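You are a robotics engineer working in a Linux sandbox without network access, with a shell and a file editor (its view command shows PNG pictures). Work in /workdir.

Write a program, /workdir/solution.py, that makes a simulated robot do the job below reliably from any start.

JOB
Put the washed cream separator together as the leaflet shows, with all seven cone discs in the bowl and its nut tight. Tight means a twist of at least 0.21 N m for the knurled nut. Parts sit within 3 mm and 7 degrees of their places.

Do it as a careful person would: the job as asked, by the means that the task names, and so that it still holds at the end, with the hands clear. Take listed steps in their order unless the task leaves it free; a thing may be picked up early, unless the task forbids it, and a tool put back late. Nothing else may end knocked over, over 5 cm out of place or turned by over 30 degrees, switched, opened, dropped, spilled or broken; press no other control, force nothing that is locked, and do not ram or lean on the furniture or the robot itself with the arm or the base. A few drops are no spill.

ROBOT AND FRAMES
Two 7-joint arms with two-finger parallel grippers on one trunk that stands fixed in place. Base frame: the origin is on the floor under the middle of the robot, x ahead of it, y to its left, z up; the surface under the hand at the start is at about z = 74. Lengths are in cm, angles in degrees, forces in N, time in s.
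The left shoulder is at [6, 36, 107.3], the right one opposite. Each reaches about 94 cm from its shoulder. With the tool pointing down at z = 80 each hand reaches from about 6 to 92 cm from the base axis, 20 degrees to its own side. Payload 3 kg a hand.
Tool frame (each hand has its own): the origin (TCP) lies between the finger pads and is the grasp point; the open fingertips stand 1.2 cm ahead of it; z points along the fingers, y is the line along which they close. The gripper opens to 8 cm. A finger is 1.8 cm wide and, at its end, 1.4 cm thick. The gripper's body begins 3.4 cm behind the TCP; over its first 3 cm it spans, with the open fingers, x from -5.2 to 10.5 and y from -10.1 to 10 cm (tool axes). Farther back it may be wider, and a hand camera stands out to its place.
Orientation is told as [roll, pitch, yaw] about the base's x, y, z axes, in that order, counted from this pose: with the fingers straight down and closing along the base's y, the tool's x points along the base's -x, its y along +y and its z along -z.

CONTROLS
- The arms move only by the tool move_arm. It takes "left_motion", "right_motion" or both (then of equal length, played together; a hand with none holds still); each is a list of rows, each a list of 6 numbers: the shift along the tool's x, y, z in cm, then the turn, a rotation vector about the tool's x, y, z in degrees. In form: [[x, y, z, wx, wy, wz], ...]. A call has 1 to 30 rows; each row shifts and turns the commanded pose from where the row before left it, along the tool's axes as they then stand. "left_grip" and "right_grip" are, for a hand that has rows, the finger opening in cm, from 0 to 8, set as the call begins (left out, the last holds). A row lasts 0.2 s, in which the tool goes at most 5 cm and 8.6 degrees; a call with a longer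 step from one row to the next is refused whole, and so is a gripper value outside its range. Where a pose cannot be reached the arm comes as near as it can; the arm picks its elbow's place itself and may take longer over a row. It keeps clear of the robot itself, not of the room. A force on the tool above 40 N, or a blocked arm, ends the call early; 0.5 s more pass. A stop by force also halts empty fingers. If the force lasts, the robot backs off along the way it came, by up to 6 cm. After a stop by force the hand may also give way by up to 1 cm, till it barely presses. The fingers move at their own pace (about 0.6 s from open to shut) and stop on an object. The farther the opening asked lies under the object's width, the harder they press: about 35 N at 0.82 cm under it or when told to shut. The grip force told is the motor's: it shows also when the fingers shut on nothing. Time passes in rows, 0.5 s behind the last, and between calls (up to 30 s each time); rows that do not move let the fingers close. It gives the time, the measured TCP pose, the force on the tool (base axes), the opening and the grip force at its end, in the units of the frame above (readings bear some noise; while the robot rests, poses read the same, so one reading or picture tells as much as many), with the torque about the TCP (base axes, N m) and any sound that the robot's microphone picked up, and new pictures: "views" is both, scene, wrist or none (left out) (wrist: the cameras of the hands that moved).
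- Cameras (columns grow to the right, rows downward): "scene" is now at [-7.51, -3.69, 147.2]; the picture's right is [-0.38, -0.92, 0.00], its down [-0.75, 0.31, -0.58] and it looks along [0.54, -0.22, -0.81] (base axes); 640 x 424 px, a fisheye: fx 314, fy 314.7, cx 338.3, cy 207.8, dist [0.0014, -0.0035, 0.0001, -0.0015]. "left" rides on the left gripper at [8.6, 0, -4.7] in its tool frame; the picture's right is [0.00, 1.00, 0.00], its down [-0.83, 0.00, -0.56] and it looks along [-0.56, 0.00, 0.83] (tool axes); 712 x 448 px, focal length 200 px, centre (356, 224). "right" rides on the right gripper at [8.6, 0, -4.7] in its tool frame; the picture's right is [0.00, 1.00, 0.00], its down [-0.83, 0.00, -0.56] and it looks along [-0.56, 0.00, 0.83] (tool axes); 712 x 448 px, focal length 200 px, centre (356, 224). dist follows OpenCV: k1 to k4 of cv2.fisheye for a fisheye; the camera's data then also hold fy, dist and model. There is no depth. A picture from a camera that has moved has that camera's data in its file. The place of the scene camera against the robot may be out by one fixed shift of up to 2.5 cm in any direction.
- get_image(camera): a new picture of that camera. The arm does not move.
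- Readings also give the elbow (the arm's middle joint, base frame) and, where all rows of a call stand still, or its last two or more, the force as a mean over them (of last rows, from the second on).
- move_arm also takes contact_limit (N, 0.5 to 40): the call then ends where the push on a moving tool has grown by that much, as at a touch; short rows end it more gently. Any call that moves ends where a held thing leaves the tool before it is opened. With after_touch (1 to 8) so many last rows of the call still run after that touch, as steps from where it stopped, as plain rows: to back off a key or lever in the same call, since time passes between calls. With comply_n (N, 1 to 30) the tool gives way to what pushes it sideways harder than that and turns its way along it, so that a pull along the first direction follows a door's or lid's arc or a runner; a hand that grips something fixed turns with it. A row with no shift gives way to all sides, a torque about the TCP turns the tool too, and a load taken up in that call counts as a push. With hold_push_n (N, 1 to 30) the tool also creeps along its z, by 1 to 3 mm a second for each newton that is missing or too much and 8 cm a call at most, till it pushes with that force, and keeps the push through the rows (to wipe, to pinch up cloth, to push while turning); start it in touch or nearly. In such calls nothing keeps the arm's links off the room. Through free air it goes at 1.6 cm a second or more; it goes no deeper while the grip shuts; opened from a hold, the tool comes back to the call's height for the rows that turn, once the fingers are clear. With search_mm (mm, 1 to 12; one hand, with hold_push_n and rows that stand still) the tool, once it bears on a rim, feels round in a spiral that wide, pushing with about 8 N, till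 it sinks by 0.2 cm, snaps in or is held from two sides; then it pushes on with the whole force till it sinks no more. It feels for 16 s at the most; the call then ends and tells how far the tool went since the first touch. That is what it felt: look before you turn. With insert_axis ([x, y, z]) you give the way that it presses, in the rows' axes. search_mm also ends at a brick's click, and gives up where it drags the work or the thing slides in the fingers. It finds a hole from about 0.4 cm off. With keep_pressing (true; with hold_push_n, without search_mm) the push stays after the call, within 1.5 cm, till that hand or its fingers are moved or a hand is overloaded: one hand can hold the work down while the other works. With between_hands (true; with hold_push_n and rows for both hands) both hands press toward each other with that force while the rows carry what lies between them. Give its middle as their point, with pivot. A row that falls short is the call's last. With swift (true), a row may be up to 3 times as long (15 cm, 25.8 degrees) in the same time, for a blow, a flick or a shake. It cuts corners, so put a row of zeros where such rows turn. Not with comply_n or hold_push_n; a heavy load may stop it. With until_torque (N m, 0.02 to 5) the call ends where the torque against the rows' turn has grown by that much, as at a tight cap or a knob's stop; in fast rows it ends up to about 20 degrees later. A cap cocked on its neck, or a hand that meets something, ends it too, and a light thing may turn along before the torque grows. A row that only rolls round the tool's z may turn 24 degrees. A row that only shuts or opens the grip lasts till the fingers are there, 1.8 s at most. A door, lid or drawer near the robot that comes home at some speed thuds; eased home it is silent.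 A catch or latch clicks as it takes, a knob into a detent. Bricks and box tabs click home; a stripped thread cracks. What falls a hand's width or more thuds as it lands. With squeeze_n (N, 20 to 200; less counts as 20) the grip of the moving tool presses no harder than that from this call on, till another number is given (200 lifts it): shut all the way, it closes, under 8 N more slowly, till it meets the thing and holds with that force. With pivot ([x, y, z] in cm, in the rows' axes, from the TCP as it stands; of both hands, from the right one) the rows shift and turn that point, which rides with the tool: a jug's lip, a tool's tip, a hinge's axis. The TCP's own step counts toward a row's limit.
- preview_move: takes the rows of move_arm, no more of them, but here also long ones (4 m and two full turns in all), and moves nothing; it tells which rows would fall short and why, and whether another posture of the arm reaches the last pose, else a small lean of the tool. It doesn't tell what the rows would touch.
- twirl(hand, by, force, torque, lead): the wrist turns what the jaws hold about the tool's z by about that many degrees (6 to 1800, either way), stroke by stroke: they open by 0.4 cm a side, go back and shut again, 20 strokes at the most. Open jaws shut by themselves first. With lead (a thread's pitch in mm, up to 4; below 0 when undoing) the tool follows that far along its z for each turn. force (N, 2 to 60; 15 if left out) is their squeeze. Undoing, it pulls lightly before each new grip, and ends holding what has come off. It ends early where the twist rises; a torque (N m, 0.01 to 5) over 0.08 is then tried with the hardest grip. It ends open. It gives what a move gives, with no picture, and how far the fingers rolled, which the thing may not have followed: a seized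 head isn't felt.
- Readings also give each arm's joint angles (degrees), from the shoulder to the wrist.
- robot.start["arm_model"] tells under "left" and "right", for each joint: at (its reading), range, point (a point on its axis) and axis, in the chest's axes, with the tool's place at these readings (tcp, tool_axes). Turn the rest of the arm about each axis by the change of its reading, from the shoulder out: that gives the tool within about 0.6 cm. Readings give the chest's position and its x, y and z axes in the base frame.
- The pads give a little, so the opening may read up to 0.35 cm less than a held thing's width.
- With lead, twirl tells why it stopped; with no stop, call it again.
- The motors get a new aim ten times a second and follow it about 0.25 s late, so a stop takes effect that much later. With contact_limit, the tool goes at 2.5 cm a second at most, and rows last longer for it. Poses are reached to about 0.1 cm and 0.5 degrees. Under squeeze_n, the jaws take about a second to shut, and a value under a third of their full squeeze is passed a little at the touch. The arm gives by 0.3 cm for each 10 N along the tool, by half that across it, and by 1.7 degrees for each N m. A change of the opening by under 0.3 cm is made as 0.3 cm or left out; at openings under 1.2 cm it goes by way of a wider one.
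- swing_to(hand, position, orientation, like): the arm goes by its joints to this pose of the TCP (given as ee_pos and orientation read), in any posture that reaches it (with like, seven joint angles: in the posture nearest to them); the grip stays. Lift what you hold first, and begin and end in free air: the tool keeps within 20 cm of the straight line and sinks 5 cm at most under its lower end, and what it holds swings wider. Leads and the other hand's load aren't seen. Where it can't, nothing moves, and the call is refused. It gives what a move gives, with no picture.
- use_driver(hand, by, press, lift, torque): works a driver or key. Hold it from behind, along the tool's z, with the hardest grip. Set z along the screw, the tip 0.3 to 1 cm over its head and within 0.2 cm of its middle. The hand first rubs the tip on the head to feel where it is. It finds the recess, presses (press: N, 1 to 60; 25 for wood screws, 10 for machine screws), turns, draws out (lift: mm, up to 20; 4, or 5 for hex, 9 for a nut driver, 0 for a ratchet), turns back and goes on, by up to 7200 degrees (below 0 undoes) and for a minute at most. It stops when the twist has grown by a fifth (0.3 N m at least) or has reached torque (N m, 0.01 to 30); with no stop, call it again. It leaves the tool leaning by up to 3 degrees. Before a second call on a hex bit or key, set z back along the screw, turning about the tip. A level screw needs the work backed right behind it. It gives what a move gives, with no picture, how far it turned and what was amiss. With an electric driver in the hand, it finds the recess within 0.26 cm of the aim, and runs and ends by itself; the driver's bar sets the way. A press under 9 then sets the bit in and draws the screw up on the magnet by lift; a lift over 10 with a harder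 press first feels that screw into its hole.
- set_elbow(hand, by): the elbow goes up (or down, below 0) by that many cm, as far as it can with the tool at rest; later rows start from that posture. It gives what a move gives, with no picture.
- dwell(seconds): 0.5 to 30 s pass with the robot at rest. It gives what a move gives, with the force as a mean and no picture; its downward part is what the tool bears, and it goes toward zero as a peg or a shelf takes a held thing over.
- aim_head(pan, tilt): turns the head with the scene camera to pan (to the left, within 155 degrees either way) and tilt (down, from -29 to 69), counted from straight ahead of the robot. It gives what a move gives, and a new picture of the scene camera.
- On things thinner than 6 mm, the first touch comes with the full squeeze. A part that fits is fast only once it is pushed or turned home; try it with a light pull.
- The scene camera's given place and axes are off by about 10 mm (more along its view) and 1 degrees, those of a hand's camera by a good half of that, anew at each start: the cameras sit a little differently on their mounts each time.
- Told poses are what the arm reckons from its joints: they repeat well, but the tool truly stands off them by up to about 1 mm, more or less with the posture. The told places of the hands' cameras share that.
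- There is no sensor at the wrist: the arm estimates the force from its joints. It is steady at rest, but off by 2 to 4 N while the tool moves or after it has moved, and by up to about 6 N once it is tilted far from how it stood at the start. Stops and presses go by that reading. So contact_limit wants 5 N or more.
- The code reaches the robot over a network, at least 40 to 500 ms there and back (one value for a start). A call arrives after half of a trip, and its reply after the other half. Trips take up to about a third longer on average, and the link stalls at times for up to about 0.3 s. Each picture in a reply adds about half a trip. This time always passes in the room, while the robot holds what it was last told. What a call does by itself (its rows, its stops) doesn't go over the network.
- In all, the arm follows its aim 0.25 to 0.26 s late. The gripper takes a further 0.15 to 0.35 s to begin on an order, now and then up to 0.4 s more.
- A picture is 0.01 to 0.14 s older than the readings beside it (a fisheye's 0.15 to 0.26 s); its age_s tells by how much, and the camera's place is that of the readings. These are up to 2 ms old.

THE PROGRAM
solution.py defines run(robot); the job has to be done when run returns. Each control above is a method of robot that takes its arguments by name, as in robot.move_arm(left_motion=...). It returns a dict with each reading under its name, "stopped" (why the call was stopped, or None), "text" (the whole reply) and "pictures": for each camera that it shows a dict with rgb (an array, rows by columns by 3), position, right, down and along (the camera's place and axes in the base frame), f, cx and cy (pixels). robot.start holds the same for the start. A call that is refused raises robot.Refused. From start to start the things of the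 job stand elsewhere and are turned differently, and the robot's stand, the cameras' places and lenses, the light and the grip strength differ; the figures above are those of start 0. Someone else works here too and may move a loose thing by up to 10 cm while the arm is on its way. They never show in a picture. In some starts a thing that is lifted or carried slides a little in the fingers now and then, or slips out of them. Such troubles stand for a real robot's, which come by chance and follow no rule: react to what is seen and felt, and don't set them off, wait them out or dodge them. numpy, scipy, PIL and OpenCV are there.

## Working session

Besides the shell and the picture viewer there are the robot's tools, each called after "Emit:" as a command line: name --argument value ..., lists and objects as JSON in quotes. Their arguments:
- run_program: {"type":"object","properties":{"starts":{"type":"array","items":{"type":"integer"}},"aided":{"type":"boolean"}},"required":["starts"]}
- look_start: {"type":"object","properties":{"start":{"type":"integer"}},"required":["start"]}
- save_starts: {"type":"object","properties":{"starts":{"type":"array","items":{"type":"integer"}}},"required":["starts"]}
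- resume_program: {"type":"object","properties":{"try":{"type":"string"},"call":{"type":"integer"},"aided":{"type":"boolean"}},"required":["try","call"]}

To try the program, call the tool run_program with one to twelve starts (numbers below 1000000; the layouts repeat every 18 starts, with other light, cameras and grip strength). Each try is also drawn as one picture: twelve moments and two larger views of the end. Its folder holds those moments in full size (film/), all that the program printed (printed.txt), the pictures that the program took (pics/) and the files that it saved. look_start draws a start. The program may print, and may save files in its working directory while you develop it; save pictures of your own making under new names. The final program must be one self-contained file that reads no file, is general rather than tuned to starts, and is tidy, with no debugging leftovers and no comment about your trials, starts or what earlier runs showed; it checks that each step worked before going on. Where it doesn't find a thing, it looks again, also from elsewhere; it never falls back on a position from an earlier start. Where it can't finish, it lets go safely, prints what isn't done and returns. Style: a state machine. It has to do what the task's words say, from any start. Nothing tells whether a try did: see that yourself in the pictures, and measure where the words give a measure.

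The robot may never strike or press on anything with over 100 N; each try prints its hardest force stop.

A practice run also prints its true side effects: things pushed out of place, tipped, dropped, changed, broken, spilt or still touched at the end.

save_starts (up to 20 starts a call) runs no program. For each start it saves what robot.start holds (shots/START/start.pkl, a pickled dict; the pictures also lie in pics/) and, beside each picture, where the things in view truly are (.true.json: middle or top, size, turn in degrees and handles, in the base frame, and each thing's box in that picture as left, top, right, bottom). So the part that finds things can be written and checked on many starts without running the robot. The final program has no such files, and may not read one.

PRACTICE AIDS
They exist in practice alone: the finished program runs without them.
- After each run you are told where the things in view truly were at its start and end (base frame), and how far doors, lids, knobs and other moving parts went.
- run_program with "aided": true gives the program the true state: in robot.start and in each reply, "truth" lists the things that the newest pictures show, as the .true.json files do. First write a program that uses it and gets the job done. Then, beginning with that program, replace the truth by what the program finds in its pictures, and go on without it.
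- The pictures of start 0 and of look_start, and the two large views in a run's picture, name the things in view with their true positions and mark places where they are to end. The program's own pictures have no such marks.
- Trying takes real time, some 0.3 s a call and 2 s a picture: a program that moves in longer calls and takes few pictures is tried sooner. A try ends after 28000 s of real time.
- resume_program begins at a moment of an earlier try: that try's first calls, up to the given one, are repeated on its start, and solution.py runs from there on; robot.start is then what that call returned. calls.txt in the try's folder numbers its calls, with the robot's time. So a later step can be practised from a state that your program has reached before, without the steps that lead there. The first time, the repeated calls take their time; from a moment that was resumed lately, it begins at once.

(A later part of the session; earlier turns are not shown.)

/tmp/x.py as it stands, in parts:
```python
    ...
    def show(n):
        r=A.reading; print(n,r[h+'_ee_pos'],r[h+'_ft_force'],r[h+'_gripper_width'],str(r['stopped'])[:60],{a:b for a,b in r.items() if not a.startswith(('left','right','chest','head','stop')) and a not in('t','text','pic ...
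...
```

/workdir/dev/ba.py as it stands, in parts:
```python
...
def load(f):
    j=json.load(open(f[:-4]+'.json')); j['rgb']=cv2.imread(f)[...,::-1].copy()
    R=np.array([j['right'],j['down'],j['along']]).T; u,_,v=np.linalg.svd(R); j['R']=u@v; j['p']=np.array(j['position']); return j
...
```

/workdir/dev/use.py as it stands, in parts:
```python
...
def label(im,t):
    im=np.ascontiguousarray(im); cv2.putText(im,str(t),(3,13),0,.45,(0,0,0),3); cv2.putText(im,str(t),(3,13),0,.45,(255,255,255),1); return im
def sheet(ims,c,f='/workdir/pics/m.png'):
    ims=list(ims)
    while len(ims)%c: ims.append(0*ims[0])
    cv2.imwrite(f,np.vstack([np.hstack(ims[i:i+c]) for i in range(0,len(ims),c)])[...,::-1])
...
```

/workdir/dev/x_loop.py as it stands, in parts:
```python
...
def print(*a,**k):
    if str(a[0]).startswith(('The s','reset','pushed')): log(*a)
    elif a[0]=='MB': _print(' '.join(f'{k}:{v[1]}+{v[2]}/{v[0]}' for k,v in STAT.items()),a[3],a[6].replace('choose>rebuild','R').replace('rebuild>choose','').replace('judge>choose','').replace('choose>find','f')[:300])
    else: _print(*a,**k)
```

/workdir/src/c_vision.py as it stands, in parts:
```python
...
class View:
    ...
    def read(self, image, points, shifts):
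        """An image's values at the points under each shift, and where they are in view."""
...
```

View /workdir/runs/068_start152/film.png

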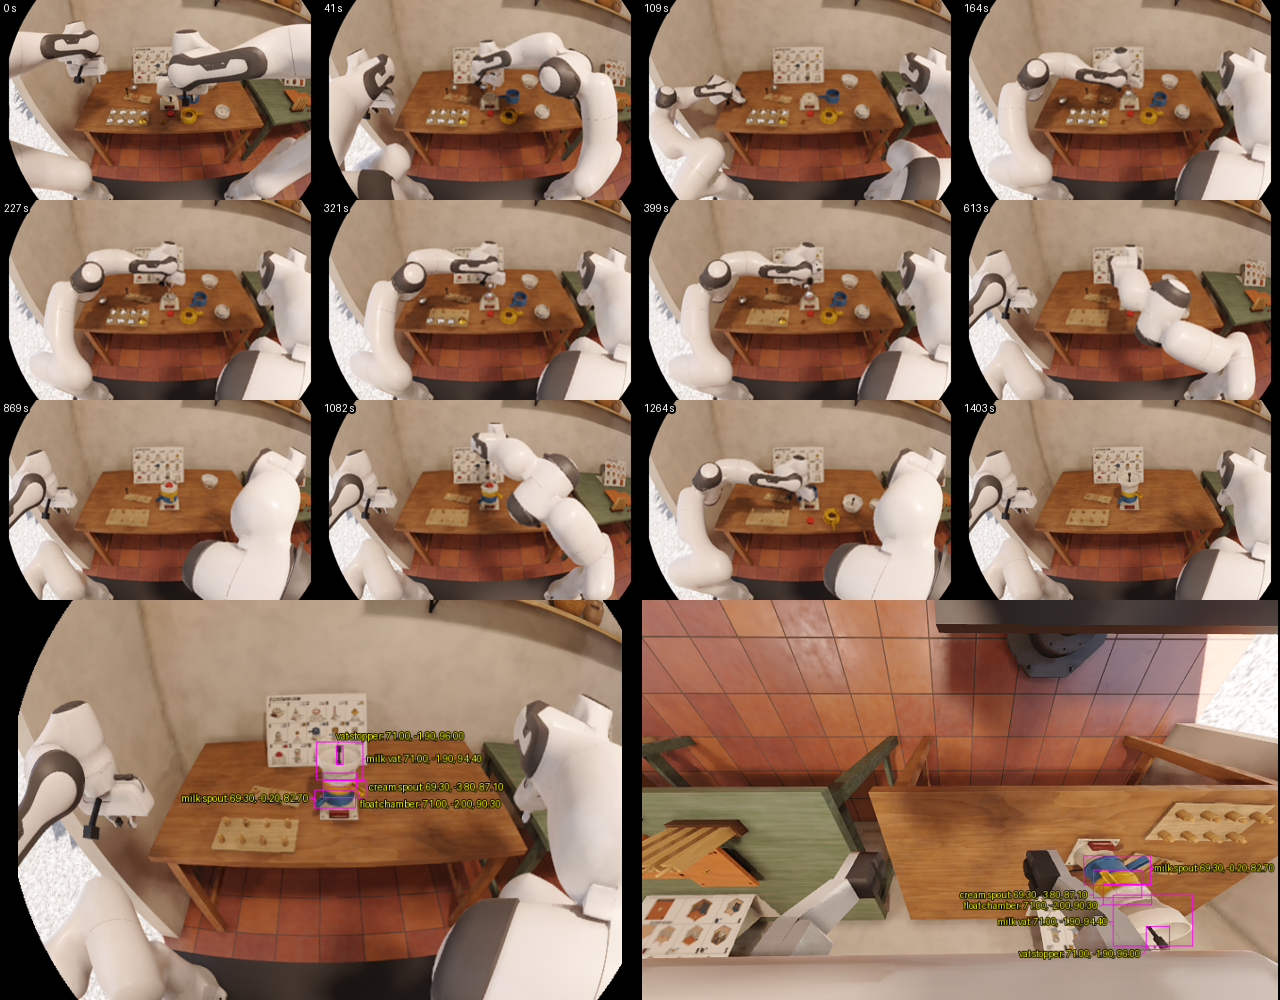

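```bash
cd /workdir && cat dev/use.py; cat > dev/tl.py <<'E'
# tl.py run from to : timeline of a final-build run
import sys,glob,os,json,numpy as np
d='/workdir/runs/'+sys.argv[1]; lo,hi=map(int,sys.argv[2:4])
C=[l.split() for l in open(d+'/calls.txt') if l[0].isdigit()]; names=[c[3] for c in C]
G=[i for i,c in enumerate(names) if c=='get_image']
F=sorted([f for f in glob.glob(d+'/pics/*.png') if 'scene' not in f],key=lambda f:int(os.path.basename(f).split('_')[0]))[-len(G):]
M=dict(zip(G,F)); line=''
for i,c in enumerate(C):
    if not lo<=i+1<=hi: continue
    dt=float(c[1])-float(C[i-1][1])
    if i in M:
        j=json.load(open(M[i][:-3]+'json')); p=np.array(j['position']); r=np.array(j['right']); dn=np.array(j['down']); al=np.array(j['along'])
        x=-.83*dn-.56*al; z=-.56*dn+.83*al; t=p-8.57*x+4.76*z
        print(f"{line} |#{i+1} t={c[1]} {os.path.basename(M[i])[:-4]} tcp {t.round(1)} yaw {np.degrees(np.arctan2(-x[1],-x[0])):.0f} tilt {np.degrees(np.arccos(min(1,-z[2]))):.0f}"); line=''
    else: line+=f" {c[3][0]}{dt:.1f}" if c[3][0]!='p' else ' p'
print(line)
E
python3 dev/tl.py 068_start152 30 700 | cut -c1-190
```

```text
import glob,json,pickle,sys,time,os
exec(''.join(open(f).read() for f in sorted(glob.glob('/workdir/src/[a-z]_*.py'))))
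np.set_printoptions(precision=2,suppress=True,linewidth=200)
def loadpic(f):
    j=json.load(open(f[:-4]+'.json')); j['rgb']=cv2.imread(f)[...,::-1].copy(); return j
def loadview(f,m,w=8):
    p=loadpic(f); v=View(p,m,w); v.raw=p['rgb']; v.name=f; return v
KN={'bowl base':'base','rubber ring':'ring','cone disc':'disc','necked disc':'neck','bowl hood':'hood','milk spout':'milk','cream spout':'cream','float chamber':'chamber','float':'float','milk vat':'vat','vat stopper':'stopper','knurled nut':'nut','bowl nut':'nut'}
def truth(n):
    out=[]
    for t in json.load(open(f'/workdir/shots/{n%18}/pics/000_scene.true.json'))['things']:
        p=np.r_[t['centre'][:2],t['foot_top_z'][0]]
        if 'spout' in t['name']: p-=2.5*heading(t['yaw'])
        out.append(Thing(KN[t['name']],Pose(p,spin(t['yaw'])),(.1,.1,.02,.1,.1,1)))
    return out
def overlay(v,things,centre,rad,size=360,rot=True):
    u=v.project(np.array(centre)); h=rad*v.focal/v.pose.local(np.array(centre))[2]; s=size/(2*h)
    A=np.array([[-s,0,size/2+s*u[0]],[0,-s,size/2+s*u[1]]]); raw=getattr(v,'raw',None)
    raw=(v.rgb.clip(0,255).astype(np.uint8) if raw is None else raw)
    im=cv2.warpAffine(raw,A,(size,size),flags=cv2.INTER_CUBIC)
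    for t in things:
        P,_=v.edges(t.shape,t.pose); P=P[v.sees(P,[o for o in things if o is not t])]
        for q in v.project(P)@A[:,:2].T+A[:,2]:
            if 0<=q[0]<size-1 and 0<=q[1]<size-1: im[int(q[1]):int(q[1])+2,int(q[0]):int(q[0])+2]=(0,255,0)
    return im
def full(v,things=(),s=1):
    raw=getattr(v,'raw',None); im=(v.rgb.clip(0,255).astype(np.uint8) if raw is None else raw).copy()
    im[cv2.morphologyEx(v.free,cv2.MORPH_GRADIENT,np.ones((2,2),np.uint8))>0]=(0,255,255)
    im=cv2.resize(im,None,fx=s,fy=s,interpolation=cv2.INTER_CUBIC if s>=1 else cv2.INTER_AREA)
    for t in things:
        P,_=v.edges(t.shape,t.pose); P=P[v.sees(P,[o for o in things if o is not t])]
        for q in (v.project(P)+.5)*s: im[int(q[1]),int(q[0])]=(0,255,0)
    return im[::-1,::-1].copy()
def label(im,t):
    im=np.ascontiguousarray(im); cv2.putText(im,str(t),(3,13),0,.45,(0,0,0),3); cv2.putText(im,str(t),(3,13),0,.45,(255,255,255),1); return im
def sheet(ims,c,f='/workdir/pics/m.png'):
    ims=list(ims)
    while len(ims)%c: ims.append(0*ims[0])
    cv2.imwrite(f,np.vstack([np.hstack(ims[i:i+c]) for i in range(0,len(ims),c)])[...,::-1])
def section(v,xy,rmax,z0,z1,res=.02,s=None):
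    d=unit(np.r_[np.array(xy)-v.pose.p[:2],0]); s=np.array([d[1],-d[0],0]) if s is None else s
    r=np.arange(-rmax,rmax,res); z=np.arange(z1,z0,-res)
    P=np.r_[xy,0]+r[None,:,None]*s+z[:,None,None]*UP
    im=cv2.remap(v.raw,v.project(P).astype(np.float32),None,cv2.INTER_CUBIC)
    for a in range(-int(rmax),int(rmax)+1):
        for b in range(1,int(z1-z0)+1): cv2.circle(im,(int((a+rmax)/res),int((z1-z0-b)/res)),1,(0,255,0),-1)
    return im
def M1(h):
    m=Offset([.8]*6); m.value=np.array({'right':[.564,-.345,-.823,.062,-.297,.453],'left':[-.015,-.384,.156,.411,.064,-.016]}[h]); return m
def survey(n):
    M=pickle.load(open('/workdir/dev/mounts.pkl','rb')); V=[]
    for h in HANDS:
        m=Offset([.8]*6); m.value=M[n,h]; V+=[loadview(f,m) for f in sorted(glob.glob(f'/workdir/runs/01[34]_start{n}/pics/*{h}.png'))]
    return V
def ortho(V,z=74,res=.3):
    xs=np.arange(125,15,-res); ys=np.arange(90,-95,-res); P=lattice(xs,ys,[z]); best=np.zeros(len(P)); im=np.zeros((len(P),3),np.uint8)
    for v in V:
        w=v.sees(P)/length(P-v.pose.p); k=w>best; best[k]=w[k]; im[k]=sample(v.rgb,v.project(P[k]))
    im=im.reshape(len(xs),len(ys),3)
    for x in range(20,125,20):
        for y in range(-80,90,20): cv2.circle(im,(int((90-y)/res),int((125-x)/res)),3 if (x,y)==(60,0) else 1,(0,255,0),-1)
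    return im
def loadscene(n):
    d=pickle.load(open(f'/workdir/dev/scene{n%18}.pkl','rb')); S=Scene(); T=[Thing(k,Pose(p,R)) for k,p,R in d['things']]
    S.drive,S.loose=T[0],T[1:]; S.boards,S.pegs,S.furniture=([[*c[:7],-np.inf,c[-1]] for c in d[k]] for k in ('boards','pegs','furniture')); return S
def toolstr(t):
    u=Pose(R=t.R@FINGERS_DOWN); return f'{u.yaw:.0f}/{u.tilt:.0f}'
def fits(pat='*'):
    for f in sorted(glob.glob(f'/workdir/dev/fits/{pat}.pkl')): yield from pickle.load(open(f,'rb'))
def unpack(d):
    V=[]
    for p,m,dr,o in d['views']:
        M=Offset([1]*6); M.value=m; p=dict(p,rgb=cv2.imread(p['file'])[...,::-1].copy()); v=View(p,M,o); v.raw=p['rgb']; v.drift.value=dr; v.update(); V.append(v)
    T=lambda t:Thing(t[0],Pose(t[1],t[2]))
    return V,T(d['thing']),Pose(*d['tool']),[T(t) for t in d['others']],T(d['found'])
def finds(pat='*'):
    for f in sorted(glob.glob(f'/workdir/dev/finds/{pat}.pkl')): yield from pickle.load(open(f,'rb'))
def unpack2(d):
    V=[]
    for p,m,dr,o in d['views']:
        M=Offset([1]*6); M.value=m; p=dict(p,rgb=cv2.imread(p['file'])[...,::-1].copy()); v=View(p,M,o); v.raw=p['rgb']; v.drift.value=dr; v.update(); V.append(v)
    T=lambda t:Thing(t[0],Pose(t[1],t[2])); S=Scene(); S.drive=T(d['drive']); S.loose=[T(t) for t in d['loose']]; S.stack=[T(t) for t in d['stack']]; S.boards,S.pegs,S.furniture=d['fixed']; S.holder=Pose(d['holder'])
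    return V,S
 |#30 t=52.4 037_right tcp [73.2 -4.1 93.6] yaw 175 tilt 10
 m32.3 p m5.0 |#34 t=90.2 043_left tcp [87.2  1.6 88.5] yaw -23 tilt 34
 m3.0 m2.0 m1.8 m6.2 |#39 t=103.4 050_left tcp [72.7 48.1 82.9] yaw -52 tilt 34
 m1.3 m3.1 m1.3 m1.6 m9.4 p m4.7 |#47 t=125.4 060_right tcp [ 75.5 -23.9  87.5] yaw -10 tilt 0
 m2.8 m2.2 m1.1 m2.5 |#52 t=134.2 066_right tcp [ 75.6 -28.1  82. ] yaw 30 tilt 0
 m1.3 m3.1 m1.2 m1.5 m4.6 p m4.9 |#60 t=151.3 076_left tcp [89.7 26.  89.6] yaw 7 tilt 16
 m2.2 |#62 t=153.8 078_left tcp [89.6 27.6 86.5] yaw 7 tilt 16
 m1.9 m2.1 m1.9 m4.1 |#67 t=164.1 085_left tcp [71.1 -2.1 90.5] yaw -37 tilt 16
 m1.7 m2.2 m1.5 m1.7 m1.5 m1.5 m1.6 m1.6 m1.5 m1.5 m1.6 m1.5 m1.6 m1.5 m1.6 m1.5 m1.6 m1.5 m1.5 m1.5 m1.5 m1.6 m2.4 m1.4 m1.5 |#93 t=204.6 115_left tcp [71.  -2.2 93.4] yaw -61 tilt 16
 p m4.7 |#96 t=210.4 118_left tcp [77.5 22.6 85.2] yaw 37 tilt 0
 m3.1 m2.1 m5.7 m4.2 |#101 t=225.7 124_left tcp [71.3 -2.1 92. ] yaw -30 tilt 0
 m1.5 m2.7 m1.7 m1.1 m1.0 m1.5 |#108 t=235.5 132_left tcp [70.9 -2.1 92. ] yaw -30 tilt 0
 p m3.0 |#111 t=240.0 136_left tcp [61.7 14.9 84.9] yaw -38 tilt 0
 m3.1 m1.9 m1.8 m3.9 |#116 t=250.9 141_left tcp [71.2 -2.1 91.4] yaw -30 tilt 0
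 m1.4 m2.5 m1.4 m1.5 |#121 t=257.9 147_left tcp [71.1 -2.1 92.1] yaw -30 tilt 0
 p m2.9 |#124 t=262.3 150_left tcp [62.1 29.3 84.8] yaw -38 tilt 0
 m2.9 m2.1 m2.0 m4.6 |#129 t=274.2 156_left tcp [71.  -2.2 91.2] yaw -30 tilt 0
 m1.4 m2.7 m1.3 m1.6 |#134 t=281.4 161_left tcp [71.1 -2.2 92.1] yaw -30 tilt 0
 p m2.5 |#137 t=285.4 165_left tcp [61.7 22.1 84.9] yaw -23 tilt 0
 m3.1 m1.9 m1.9 m4.2 |#142 t=296.7 170_left tcp [71.1 -2.1 91.4] yaw -30 tilt 0
 m1.2 m2.9 m1.3 m1.6 |#147 t=304.0 176_left tcp [71.1 -2.2 92.1] yaw -30 tilt 0
 p m3.2 |#150 t=308.3 179_left tcp [62.4 36.5 84.9] yaw 15 tilt 0
 m3.1 m2.1 m1.8 m5.5 |#155 t=321.0 185_left tcp [71.3 -2.2 91.3] yaw -29 tilt 0
 m1.4 m2.5 m1.3 m1.5 |#160 t=328.0 190_left tcp [71.1 -2.1 92.2] yaw -30 tilt 0
 p m2.7 |#163 t=331.7 193_left tcp [54.4 22.4 84.8] yaw -45 tilt 7
 m2.9 m2.2 m1.8 m6.0 |#168 t=344.8 199_left tcp [71.  -2.1 91.4] yaw -165 tilt 7
 m1.5 m2.5 m1.1 m1.5 |#173 t=351.7 204_left tcp [71.  -2.1 92.1] yaw -165 tilt 8
 p m5.3 |#176 t=357.9 208_left tcp [54.7 29.5 84.6] yaw -38 tilt 7
 m2.9 m2.1 m1.9 m6.3 |#181 t=371.3 213_left tcp [71.1 -1.9 91.6] yaw -165 tilt 7
 m1.5 m2.7 m1.3 m1.6 |#186 t=378.6 219_left tcp [71.  -2.1 92. ] yaw -165 tilt 9
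 p m6.4 |#189 t=385.8 222_left tcp [54.8 36.7 84.7] yaw 7 tilt 7
 m2.9 m1.9 m1.9 m6.8 m1.4 |#195 t=400.9 229_left tcp [71.2 -2.  91.5] yaw -164 tilt 8
 m1.5 m2.7 m1.3 m1.5 |#200 t=408.1 234_left tcp [71.1 -2.  92. ] yaw -165 tilt 8
 p m5.6 |#203 t=414.7 237_left tcp [53.9 15.  84.9] yaw -22 tilt 0
 m3.1 m2.1 m2.1 m4.2 |#208 t=426.4 243_left tcp [71.1 -2.  91.3] yaw -30 tilt 0
 m1.5 m2.6 m1.3 m1.5 |#213 t=433.5 248_left tcp [71.  -2.  92.1] yaw -30 tilt 0
 p m4.1 |#216 t=438.5 251_left tcp [72.8 48.  88.2] yaw 8 tilt 0
 m3.1 m2.1 m1.8 m6.1 |#221 t=451.9 257_left tcp [70.8 -2.2 96.6] yaw -30 tilt 0
 m1.5 m4.5 m1.3 m1.5 |#226 t=460.9 262_left tcp [71.1 -2.2 94.1] yaw -30 tilt 0
 p m4.8 |#229 t=466.5 265_left tcp [54.   2.5 83.4] yaw -142 tilt 8
 m3.0 m2.1 m1.3 m5.8 |#234 t=479.0 271_left tcp [71.1 -2.1 92.2] yaw -30 tilt 8
 m1.4 m2.3 m1.8 m1.6 |#239 t=486.3 276_left tcp [71.  -2.1 95.9] yaw -30 tilt 8
 m4.5 p m4.5 m1.2 m1.7 t52.0 m0.9 t61.3 m0.9 t48.5 m1.2 m2.0 m1.5 m1.3 m1.5 m1.5 m1.5 m1.5 m1.6 m1.5 m1.5 m1.6 m1.5 m1.2 m1.6 |#265 t=684.8 306_right tcp [71.2 -2.  95.6] yaw -13 tilt 0
 p m2.8 |#268 t=689.8 309_right tcp [ 67.6 -18.4  85.1] yaw -45 tilt 0
 m3.1 m2.2 m1.5 m4.3 |#273 t=701.2 315_right tcp [65.6  3.6 93.8] yaw -45 tilt 0
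 m1.4 m4.4 |#276 t=707.2 318_right tcp [65.7  3.7 84.9] yaw -45 tilt 0
 m1.8 m3.1 m1.4 m1.5 |#281 t=715.2 323_right tcp [65.6  3.6 89. ] yaw -46 tilt 0
 p m5.4 |#284 t=721.7 326_right tcp [ 59.6 -21.   84.5] yaw 103 tilt 0
 m2.9 m2.0 m1.3 m4.2 |#289 t=732.4 331_right tcp [66.  -7.1 93.4] yaw 45 tilt 0
 m1.6 m2.3 |#292 t=736.5 334_right tcp [66.1 -7.2 89.5] yaw 46 tilt 0
 m1.8 m3.0 m1.3 m1.5 |#297 t=744.4 340_right tcp [66.1 -7.2 93.6] yaw 46 tilt 0
 |#298 t=745.0 341_right tcp [66.1 -7.2 93.6] yaw 46 tilt 0
 p m3.3 |#301 t=749.7 344_right tcp [ 65.1 -41.4  85.1] yaw 53 tilt 0
 m3.2 m1.9 m1.4 m1.4 |#306 t=757.9 349_right tcp [ 65.1 -41.3  85.2] yaw 53 tilt 0
 m1.8 m1.5 p m4.9 |#311 t=766.7 354_right tcp [ 56.9 -31.6  96. ] yaw -58 tilt 0
 p m3.4 |#314 t=770.7 357_right tcp [ 53.5 -40.9  96.1] yaw 17 tilt 0
 p m3.4 |#317 t=774.9 360_right tcp [ 61.7 -46.7  96.1] yaw 92 tilt 0
 p m5.4 |#320 t=781.3 364_right tcp [ 60.1 -36.1  87.5] yaw -63 tilt 0
 p m3.0 |#323 t=784.8 367_right tcp [ 58.7 -38.3  87.6] yaw -3 tilt 0
 p m3.3 |#326 t=788.8 370_right tcp [ 60.5 -40.9  87.6] yaw 73 tilt 0
 p m5.4 |#329 t=798.3 373_right tcp [ 65.5 -36.   85.1] yaw -60 tilt 0
 m3.2 m1.9 m1.2 m5.7 |#334 t=810.5 378_right tcp [67.2  0.9 93.8] yaw 53 tilt 0
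 m1.9 m2.9 m1.1 m1.6 |#339 t=818.3 383_right tcp [67.3  1.  97.8] yaw 52 tilt 0
 |#340 t=818.8 384_right tcp [67.3  1.  97.8] yaw 52 tilt 0
 p m4.6 |#343 t=825.4 388_right tcp [61.1 -2.4 83.9] yaw 0 tilt 16
 m3.0 m2.1 m1.8 m4.6 |#348 t=837.1 393_right tcp [71.  -2.2 95.4] yaw 45 tilt 16
 m1.5 m1.7 |#351 t=840.5 396_right tcp [71.  -2.1 93.1] yaw 45 tilt 16
 m1.8 m1.7 m1.3 m0.9 m1.6 |#357 t=848.0 402_right tcp [70.9 -2.  97.7] yaw 45 tilt 16
 p m3.3 |#360 t=852.2 405_right tcp [ 65.1  -2.  104.7] yaw 0 tilt 0
 |#361 t=852.6 406_right tcp [ 65.1  -2.  104.7] yaw 0 tilt 0
 p m1.9 |#364 t=855.8 409_right tcp [ 69.3  -1.2 101.2] yaw -20 tilt 0
 p m4.1 |#367 t=862.1 412_right tcp [ 71.   -4.  101.3] yaw 85 tilt 0
 m6.4 p m4.7 m3.4 m1.4 m5.7 m1.3 m1.5 |#376 t=887.1 422_left tcp [63.   5.8 88.8] yaw -45 tilt 16
 p m3.8 |#379 t=892.1 425_left tcp [ 67.4  -1.9 100.9] yaw 21 tilt 10
 p m4.5 |#382 t=898.4 428_left tcp [ 69.7   1.  101.1] yaw -100 tilt 10
 m6.4 p m4.6 m3.2 m1.4 m5.7 m1.4 m1.3 |#391 t=922.9 438_right tcp [63.6 -9.5 93.7] yaw 45 tilt 8
 p m3.2 |#394 t=927.9 441_right tcp [ 89.3 -31.4  87.6] yaw 45 tilt 23
 m2.9 m2.2 m1.3 m5.7 |#399 t=940.3 446_right tcp [70.2  4.7 99. ] yaw 8 tilt 23
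 m1.8 m3.1 m1.4 m1.5 |#404 t=948.3 451_right tcp [ 69.8   4.6 103. ] yaw 8 tilt 23
 |#405 t=948.9 452_right tcp [ 69.8   4.6 103. ] yaw 8 tilt 23
 m5.5 p m4.1 |#409 t=959.3 456_left tcp [79.2 29.2 90.2] yaw -7 tilt 8
 m3.1 m2.1 m1.3 m5.6 |#414 t=971.6 462_left tcp [ 70.9  -1.9 106.1] yaw -30 tilt 8
 m1.5 m2.6 |#417 t=975.9 465_left tcp [ 71.   -2.2 101.9] yaw -30 tilt 7
 m1.8 m2.5 |#420 t=980.4 468_left tcp [ 71.   -2.2 100.4] yaw -30 tilt 6
 m3.1 m1.4 m1.5 |#424 t=986.7 472_left tcp [ 71.   -2.2 105.1] yaw -30 tilt 7
 |#425 t=987.2 473_left tcp [ 71.   -2.2 105.1] yaw -30 tilt 7
 m5.2 p m4.5 |#429 t=997.4 477_right tcp [ 65.   -2.  104.8] yaw 0 tilt 0
 p m2.5 |#432 t=1000.7 480_right tcp [ 61.6   1.3 114.7] yaw -38 tilt 10
 p m2.7 |#435 t=1004.1 483_right tcp [ 63.   -3.1 115.6] yaw 7 tilt 0
 p m2.6 |#438 t=1007.3 486_right tcp [ 66.2  -8.5 115.6] yaw 53 tilt 0
 p m2.8 |#441 t=1010.7 489_right tcp [ 68.6  -2.1 107.4] yaw 3 tilt 0
 p m2.6 |#444 t=1013.9 492_right tcp [ 69.4  -4.  107.4] yaw 48 tilt 0
 p m3.5 |#447 t=1018.2 495_right tcp [ 70.7  -5.2 107.2] yaw 122 tilt 10
 p m5.0 |#450 t=1032.7 499_right tcp [ 71.2  -1.9 107.3] yaw 30 tilt 0
 m2.9 m2.0 m1.4 m1.1 m5.0 |#456 t=1045.4 505_right tcp [ 67.2 -32.   84.4] yaw -0 tilt 0
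 m1.4 m2.7 m2.1 m1.3 m1.5 p m3.5 |#464 t=1058.4 513_right tcp [ 63.2   0.6 110.3] yaw -17 tilt 0
 p m2.7 |#467 t=1061.7 516_right tcp [ 63.9  -5.8 110.4] yaw 28 tilt 0
 p m2.5 |#470 t=1065.0 519_right tcp [ 68.7  -9.9 110.4] yaw 73 tilt 0
 p m4.2 |#473 t=1069.7 522_right tcp [ 69.1  -0.4 102.2] yaw -37 tilt 0
 p m2.8 |#476 t=1073.0 525_right tcp [ 68.5  -2.2 102.1] yaw 7 tilt 0
 p m3.4 |#479 t=1077.0 528_right tcp [ 70.9  -4.7 102.1] yaw 83 tilt 0
 p m3.8 |#482 t=1086.0 532_right tcp [ 63.   -0.2 110.6] yaw -13 tilt 0
 p m3.0 |#485 t=1089.6 535_right tcp [ 65.6  -8.1 110.5] yaw 48 tilt 0
 p m2.6 |#488 t=1092.8 538_right tcp [ 71.5 -10.3 110.6] yaw 92 tilt 0
 p m4.1 |#491 t=1097.6 541_right tcp [ 68.7  -1.2 102.3] yaw -17 tilt 0
 p m2.5 |#494 t=1100.8 544_right tcp [ 68.9  -3.2 102.3] yaw 27 tilt 0
 p m2.6 |#497 t=1104.2 547_right tcp [ 70.4  -4.5 102.3] yaw 73 tilt 0
 p m1.9 |#500 t=1112.8 550_right tcp [71.3 -1.9 99.6] yaw 68 tilt 0
 m2.9 m2.0 m1.6 m1.2 m4.2 |#506 t=1125.0 556_right tcp [55.1 -2.  78.2] yaw 22 tilt 0
 m1.2 m2.7 m1.3 m1.6 p m2.8 |#513 t=1136.7 563_right tcp [71.2 -6.8 99.6] yaw 0 tilt 0
 m2.9 m2.2 m1.1 m1.1 m6.4 |#519 t=1150.7 570_right tcp [ 67.2 -56.7  79.4] yaw -0 tilt 0
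 m1.2 m3.0 m1.3 m1.5 p m5.2 |#526 t=1163.4 577_right tcp [ 64.6   3.1 106.9] yaw -38 tilt 0
 p m2.5 |#529 t=1166.5 580_right tcp [ 62.9  -3.1 107.1] yaw 8 tilt 0
 p m3.4 |#532 t=1170.5 583_right tcp [ 70.1 -10.2 107.3] yaw 82 tilt 0
 p m4.1 |#535 t=1175.3 586_right tcp [68.7 -0.8 98.8] yaw -27 tilt 0
 p m3.3 |#538 t=1179.2 589_right tcp [69.4 -3.9 98.9] yaw 48 tilt 0
 p m2.6 |#541 t=1182.5 592_right tcp [71.3 -4.7 98.9] yaw 92 tilt 0
 p m3.4 |#544 t=1197.0 595_right tcp [66.2 -7.  95.6] yaw 44 tilt 7
 m3.1 m2.0 m1.5 m1.2 m4.4 |#550 t=1209.4 602_right tcp [ 50. -16.  79.] yaw 0 tilt 7
 m1.4 m3.0 m1.4 m1.5 p m3.6 |#557 t=1220.7 609_right tcp [ 64.2   2.6 102.7] yaw -32 tilt 0
 p m2.9 |#560 t=1224.2 612_right tcp [ 63.8  -5.8 102.9] yaw 27 tilt 0
 p m3.0 |#563 t=1227.8 615_right tcp [ 70.8 -10.2 102.7] yaw 87 tilt 0
 p m4.5 |#566 t=1232.9 618_right tcp [69.1 -0.4 94.6] yaw -37 tilt 0
 p m2.6 |#569 t=1236.1 621_right tcp [68.5 -2.3 94.6] yaw 7 tilt 0
 p m3.3 |#572 t=1240.1 624_right tcp [70.8 -4.6 94.6] yaw 83 tilt 0
 m11.8 p m3.9 |#576 t=1256.3 628_left tcp [65.4  3.6 91. ] yaw -45 tilt 0
 m3.1 m1.9 m1.2 m1.1 m2.4 |#582 t=1266.2 635_left tcp [65.4  3.5 93.7] yaw -45 tilt 0
 m1.4 m4.3 |#585 t=1272.2 638_left tcp [65.3  3.6 84.8] yaw -45 tilt 0
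 m1.6 m2.8 m1.4 m1.5 |#590 t=1279.8 643_left tcp [65.4  3.6 88.9] yaw -45 tilt 0
 p m2.8 |#593 t=1283.5 646_left tcp [ 50.  -16.3  84.6] yaw 0 tilt 0
 m3.2 m1.9 m1.4 m4.0 |#598 t=1294.2 651_left tcp [66.  -7.2 93.4] yaw 45 tilt 0
 m1.3 m2.6 |#601 t=1298.3 654_left tcp [66.  -7.1 89.3] yaw 45 tilt 0
 m1.6 m3.1 m1.3 m1.5 |#606 t=1306.0 659_left tcp [66.  -7.1 93.4] yaw 44 tilt 0
 |#607 t=1306.5 660_left tcp [66.  -7.1 93.4] yaw 44 tilt 0
 m5.0 p m4.0 |#611 t=1316.0 664_right tcp [ 67.3 -56.8  84.8] yaw -0 tilt 0
 m3.0 m2.0 m1.3 m6.0 |#616 t=1328.5 669_right tcp [71.3 -6.7 93.7] yaw 0 tilt 0
 m1.8 m3.1 m1.2 m1.5 |#621 t=1336.3 675_right tcp [71.2 -6.8 97.5] yaw 0 tilt 0
 |#622 t=1336.7 676_right tcp [71.2 -6.7 97.5] yaw 0 tilt 0
 p m3.7 |#625 t=1341.8 679_right tcp [55.1 -2.  83.8] yaw 23 tilt 0
 m3.0 m2.2 m1.8 m4.2 |#630 t=1353.2 684_right tcp [71.2 -1.8 95.4] yaw 30 tilt 0
 m1.3 m1.7 |#633 t=1356.4 687_right tcp [71.2 -1.9 93.1] yaw 30 tilt 0
 m1.6 m1.7 m1.4 m1.5 |#638 t=1362.8 692_right tcp [71.3 -1.8 97.6] yaw 30 tilt 0
 p m2.6 |#641 t=1366.1 695_right tcp [ 65.1  -2.  104.8] yaw 0 tilt 0
 |#642 t=1366.5 696_right tcp [ 65.1  -2.  104.8] yaw 0 tilt 0
 p m3.5 |#645 t=1371.3 699_right tcp [ 67.1 -32.   89.9] yaw 0 tilt 0
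 m2.8 m2.2 m1.3 m5.0 |#650 t=1382.8 704_right tcp [ 71.1  -1.9 101.3] yaw 30 tilt 0
 m1.6 m3.1 m1.3 m1.5 |#655 t=1390.5 709_right tcp [ 71.1  -1.9 105.2] yaw 30 tilt 0
 |#656 t=1391.0 710_right tcp [ 71.1  -1.9 105.2] yaw 30 tilt 0
 p m3.1 |#659 t=1395.3 713_right tcp [ 69.2  -1.7 106.6] yaw -5 tilt 0
 p m1.6 |#662 t=1398.7 716_right tcp [ 65.2  -2.  104.8] yaw 0 tilt 0
 m4.1
```

```bash
cd /workdir && cat > dev/show.py <<'E'
# show.py run cols pic... : crops of pictures
exec(open('/workdir/dev/use.py').read())
ims=[]
for n in sys.argv[3:]:
    f=glob.glob(f'/workdir/runs/{sys.argv[1]}/pics/{int(n):03d}_*.png')[0]
    ims.append(label(cv2.imread(f)[::-1,::-1,::-1][20:380,156:556],os.path.basename(f)))
sheet(ims,int(sys.argv[2]))
E
python3 dev/show.py 068_start152 4 384 393 396 402 405 409 412 425 438 452 468 472
```

```text
(no output)
```

View /workdir/pics/m.png

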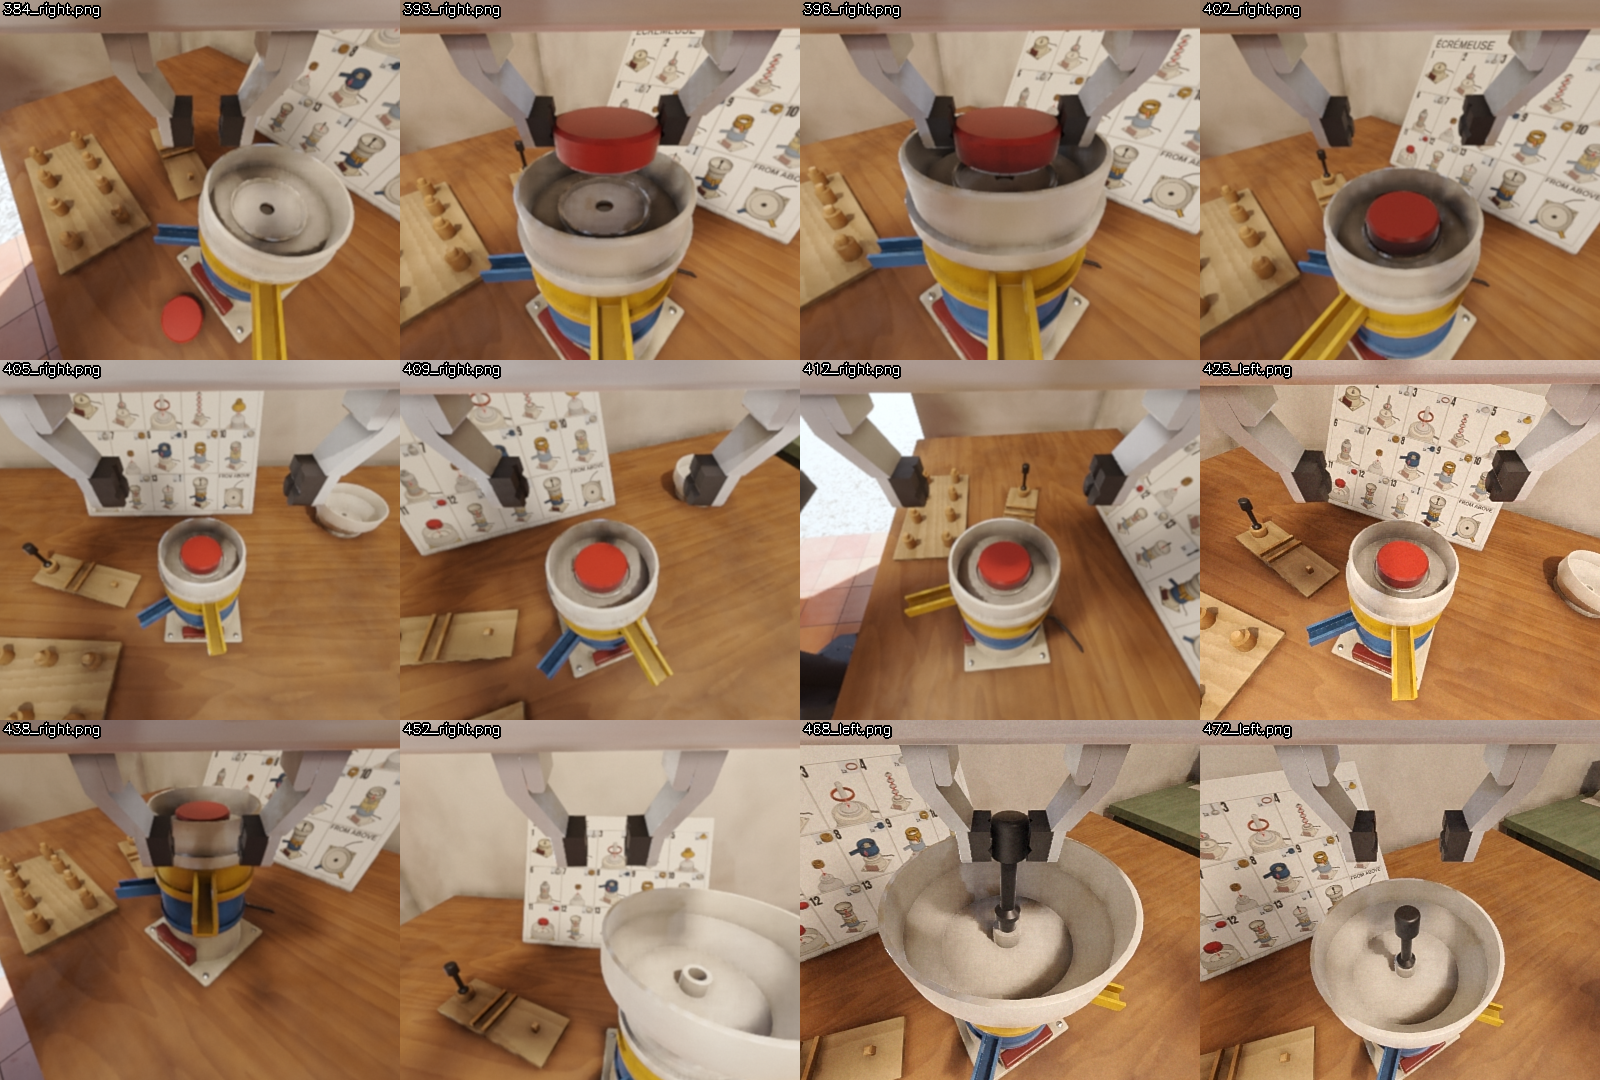

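```bash
cd /workdir && python3 dev/tl.py 068_start144 215 700 | cut -c1-190; python3 dev/tl.py 068_start144 30 215 | cut -c1-190 | sed 's/_left tcp//; s/_right tcp//' | awk '{printf "%s\n",$0}' | head -40
```

```text
 m1.5 m1.9 t61.6 m1.1 t52.4 m1.1 t48.6 m1.3 m1.9 m1.7 m2.0 m1.7 m1.4 m1.7 |#229 t=629.7 270_right tcp [66.  -7.2 95.5] yaw 18 tilt 0
 p m3.1 |#232 t=635.2 273_right tcp [ 71.3 -31.3  85. ] yaw 28 tilt 0
 m3.2 m2.1 m1.5 m5.0 |#237 t=647.4 278_right tcp [60.2 -1.5 93.7] yaw -45 tilt 0
 m1.8 m4.5 |#240 t=654.1 282_right tcp [60.3 -1.3 84.6] yaw -45 tilt 0
 m2.0 m3.3 m1.3 m1.7 |#245 t=662.8 287_right tcp [60.2 -1.5 88.9] yaw -45 tilt 0
 p m5.1 |#248 t=669.5 290_right tcp [ 56.1 -33.3  84.5] yaw 76 tilt 7
 m3.2 m2.3 m1.6 m4.5 |#253 t=681.5 295_right tcp [ 60.8 -12.3  93.2] yaw 45 tilt 7
 m1.8 m2.7 |#256 t=686.5 298_right tcp [ 61.  -12.4  89.3] yaw 45 tilt 9
 m2.0 m3.1 m1.5 m1.7 |#261 t=695.2 304_right tcp [ 60.9 -12.3  93.5] yaw 45 tilt 9
 |#262 t=696.1 305_right tcp [ 60.9 -12.3  93.5] yaw 45 tilt 9
 p m3.7 |#265 t=701.8 308_right tcp [ 65.8 -52.3  85. ] yaw 39 tilt 0
 m3.4 m2.1 m1.5 m5.7 |#270 t=714.9 313_right tcp [ 68.  -11.6  93.7] yaw 23 tilt 0
 m2.3 m3.0 m1.6 m1.6 |#275 t=723.8 318_right tcp [ 67.8 -11.5  97.5] yaw 22 tilt 0
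 |#276 t=724.6 319_right tcp [ 67.8 -11.5  97.5] yaw 22 tilt 0
 p m3.2 |#279 t=730.1 323_right tcp [ 44.8 -14.9  83.9] yaw 30 tilt 7
 m3.4 m2.0 m2.0 m4.6 |#284 t=742.5 328_right tcp [66.1 -7.1 95.3] yaw 23 tilt 7
 m1.7 m1.9 |#287 t=746.6 331_right tcp [66.  -7.1 93.1] yaw 23 tilt 7
 m2.0 m1.9 m1.0 m1.5 m1.7 |#293 t=755.1 337_right tcp [66.1 -7.  97.6] yaw 23 tilt 7
 p m3.3 |#296 t=759.6 340_right tcp [ 64.1  -6.4 101.4] yaw -20 tilt 0
 p m2.1 |#299 t=763.0 343_right tcp [ 59.9  -7.1 104.7] yaw -0 tilt 0
 |#300 t=763.6 344_right tcp [ 59.9  -7.1 104.7] yaw -0 tilt 0
 p m4.3 |#303 t=770.0 348_right tcp [ 78.5 -43.8  87.3] yaw 53 tilt 0
 m3.1 m2.3 m1.5 m6.3 |#308 t=783.6 353_right tcp [62.5 -1.3 98.8] yaw 30 tilt 0
 m2.4 m3.2 m1.4 m1.7 |#313 t=792.7 358_right tcp [ 62.6  -1.3 102.7] yaw 30 tilt 0
 |#314 t=793.5 359_right tcp [ 62.6  -1.3 102.7] yaw 30 tilt 0
 m5.6 p m3.9 |#318 t=804.0 363_left tcp [74.  20.1 90.1] yaw -30 tilt 8
 m3.2 m2.3 m1.9 m5.5 |#323 t=817.2 369_left tcp [ 65.6  -7.  106. ] yaw -38 tilt 7
 m1.9 m2.7 |#326 t=822.2 372_left tcp [ 65.8  -6.9 101.9] yaw -37 tilt 6
 m1.9 m2.7 |#329 t=827.2 375_left tcp [ 65.6  -6.8 100.4] yaw -38 tilt 6
 m3.5 m1.3 m1.7 |#333 t=834.1 379_left tcp [ 65.6  -6.9 105.1] yaw -38 tilt 6
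 |#334 t=835.0 380_left tcp [ 65.6  -6.9 105.1] yaw -38 tilt 6
 p m3.9 |#337 t=840.9 383_left tcp [ 63.6  -7.1 105.3] yaw 5 tilt 0
 m6.0 p m4.5 |#341 t=852.2 388_right tcp [ 60.   -7.1 104.7] yaw 0 tilt 0
 m4.0
 |#30 t=60.3 039 [70.3 -7.5 93.4] yaw 175 tilt 0
 p m6.1 |#33 t=93.5 044 [80.5 -8.9 89.4] yaw 23 tilt 7
 m2.5 |#35 t=96.4 046 [80.  -7.5 86.5] yaw 23 tilt 8
 m2.4 m2.1 m2.2 m3.0 |#40 t=106.5 053 [66.  -7.2 90.5] yaw 23 tilt 8
 m2.0 m2.8 m1.7 m1.7 m1.7 m1.8 m1.7 m1.6 m1.7 m1.7 m1.7 m1.7 m1.7 m1.7 m1.8 m1.7 m1.7 m1.7 m1.7 m1.7 m1.7 m2.6 m1.5 m1.7 |#65 t=149.9 084 [66.  -7.  93.5] yaw 5 tilt 7
 m4.5 p m5.0 |#69 t=160.3 089 [77.3 14.2 85.1] yaw -23 tilt 0
 m3.4 m2.1 m5.9 m4.3 |#74 t=176.4 095 [65.9 -6.9 92. ] yaw -38 tilt 0
 m1.8 m2.9 m1.8 m1.5 m1.2 m1.7 |#81 t=187.7 103 [65.8 -7.  92.1] yaw -38 tilt 0
 p m3.0 |#84 t=192.8 107 [57.   3.3 84.8] yaw -52 tilt 0
 m3.3 m2.3 m2.2 m3.8 |#89 t=204.8 113 [65.9 -7.  91.4] yaw -37 tilt 0
 m1.6 m2.7 m1.5 m1.7 |#94 t=212.7 118 [65.8 -7.1 92.2] yaw -38 tilt 0
 p m3.0 |#97 t=217.7 122 [63.8 23.7 84.9] yaw -53 tilt 0
 m3.4 m2.1 m2.0 m4.9 |#102 t=230.6 128 [65.9 -7.  91.5] yaw -38 tilt 0
 m1.6 m2.7 m1.5 m1.7 |#107 t=238.5 133 [66.  -7.1 92.1] yaw -38 tilt 0
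 p m2.7 |#110 t=243.1 137 [61.5 16.9 84.9] yaw -53 tilt 0
 m3.4 m2.1 m2.0 m4.3 |#115 t=255.3 142 [65.9 -7.  91.5] yaw -38 tilt 0
 m1.7 m2.7 m1.5 m1.7 |#120 t=263.3 148 [65.8 -7.1 92.1] yaw -38 tilt 0
 p m2.7 |#123 t=267.7 151 [59.4 10.2 84.9] yaw -30 tilt 0
 m3.4 m2.3 m2.0 m3.9 |#128 t=279.7 157 [65.9 -7.  91.2] yaw -37 tilt 0
 m1.7 m2.7 m1.5 m1.7 |#133 t=287.7 163 [65.7 -7.  92.1] yaw -37 tilt 0
 p m2.7 |#136 t=291.9 166 [52.2 12.5 84.8] yaw -52 tilt 0
 m3.4 m2.1 m2.2 m4.2 |#141 t=304.2 172 [65.8 -6.9 91.4] yaw -38 tilt 0
 m1.7 m2.7 m1.5 m1.7 |#146 t=312.2 177 [65.9 -7.  92.2] yaw -38 tilt 0
 p m3.1 |#149 t=316.7 180 [56.5 26.1 84.9] yaw -52 tilt 0
 m3.4 m2.3 m1.9 m5.0 |#154 t=329.7 186 [65.8 -7.1 91.3] yaw -38 tilt 0
 m1.7 m2.7 m1.3 m1.7 |#159 t=337.5 192 [65.9 -7.1 92.1] yaw -37 tilt 0
 p m2.9 |#162 t=341.7 195 [54.4 19.3 84.8] yaw -37 tilt 0
 m3.2 m2.3 m1.8 m4.6 |#167 t=354.0 200 [66.  -6.9 91.4] yaw -37 tilt 0
 m1.6 m2.8 m1.5 m1.7 |#172 t=362.0 206 [65.8 -7.1 92.1] yaw -38 tilt 0
 p m2.5 |#175 t=365.8 209 [49.9  5.6 84.8] yaw -45 tilt 0
 m3.1 m2.1 m2.0 m4.0 |#180 t=377.4 215 [65.8 -6.9 91.4] yaw -38 tilt 0
 m1.7 m2.7 m1.5 m1.7 |#185 t=385.4 220 [65.7 -7.  92.1] yaw -37 tilt 0
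 p m3.7 |#188 t=390.4 223 [59.1 35.9 88.2] yaw -0 tilt 0
 m3.4 m2.1 m2.0 m5.8 |#193 t=404.2 229 [65.7 -7.  97. ] yaw -37 tilt 0
 m1.9 m4.7 m1.5 m1.6 |#198 t=414.4 234 [65.8 -7.2 94. ] yaw -37 tilt 0
 p m3.7 |#201 t=419.3 238 [54.2 -6.9 83.5] yaw 30 tilt 0
 m3.4 m2.3 m1.9 m4.5 |#206 t=431.8 243 [65.9 -6.9 92.1] yaw -37 tilt 0
 m1.7 m2.5 m1.9 m1.7 |#211 t=440.1 248 [65.7 -7.  95.8] yaw -37 tilt 0
 m4.7 p m4.1 m1.5
```

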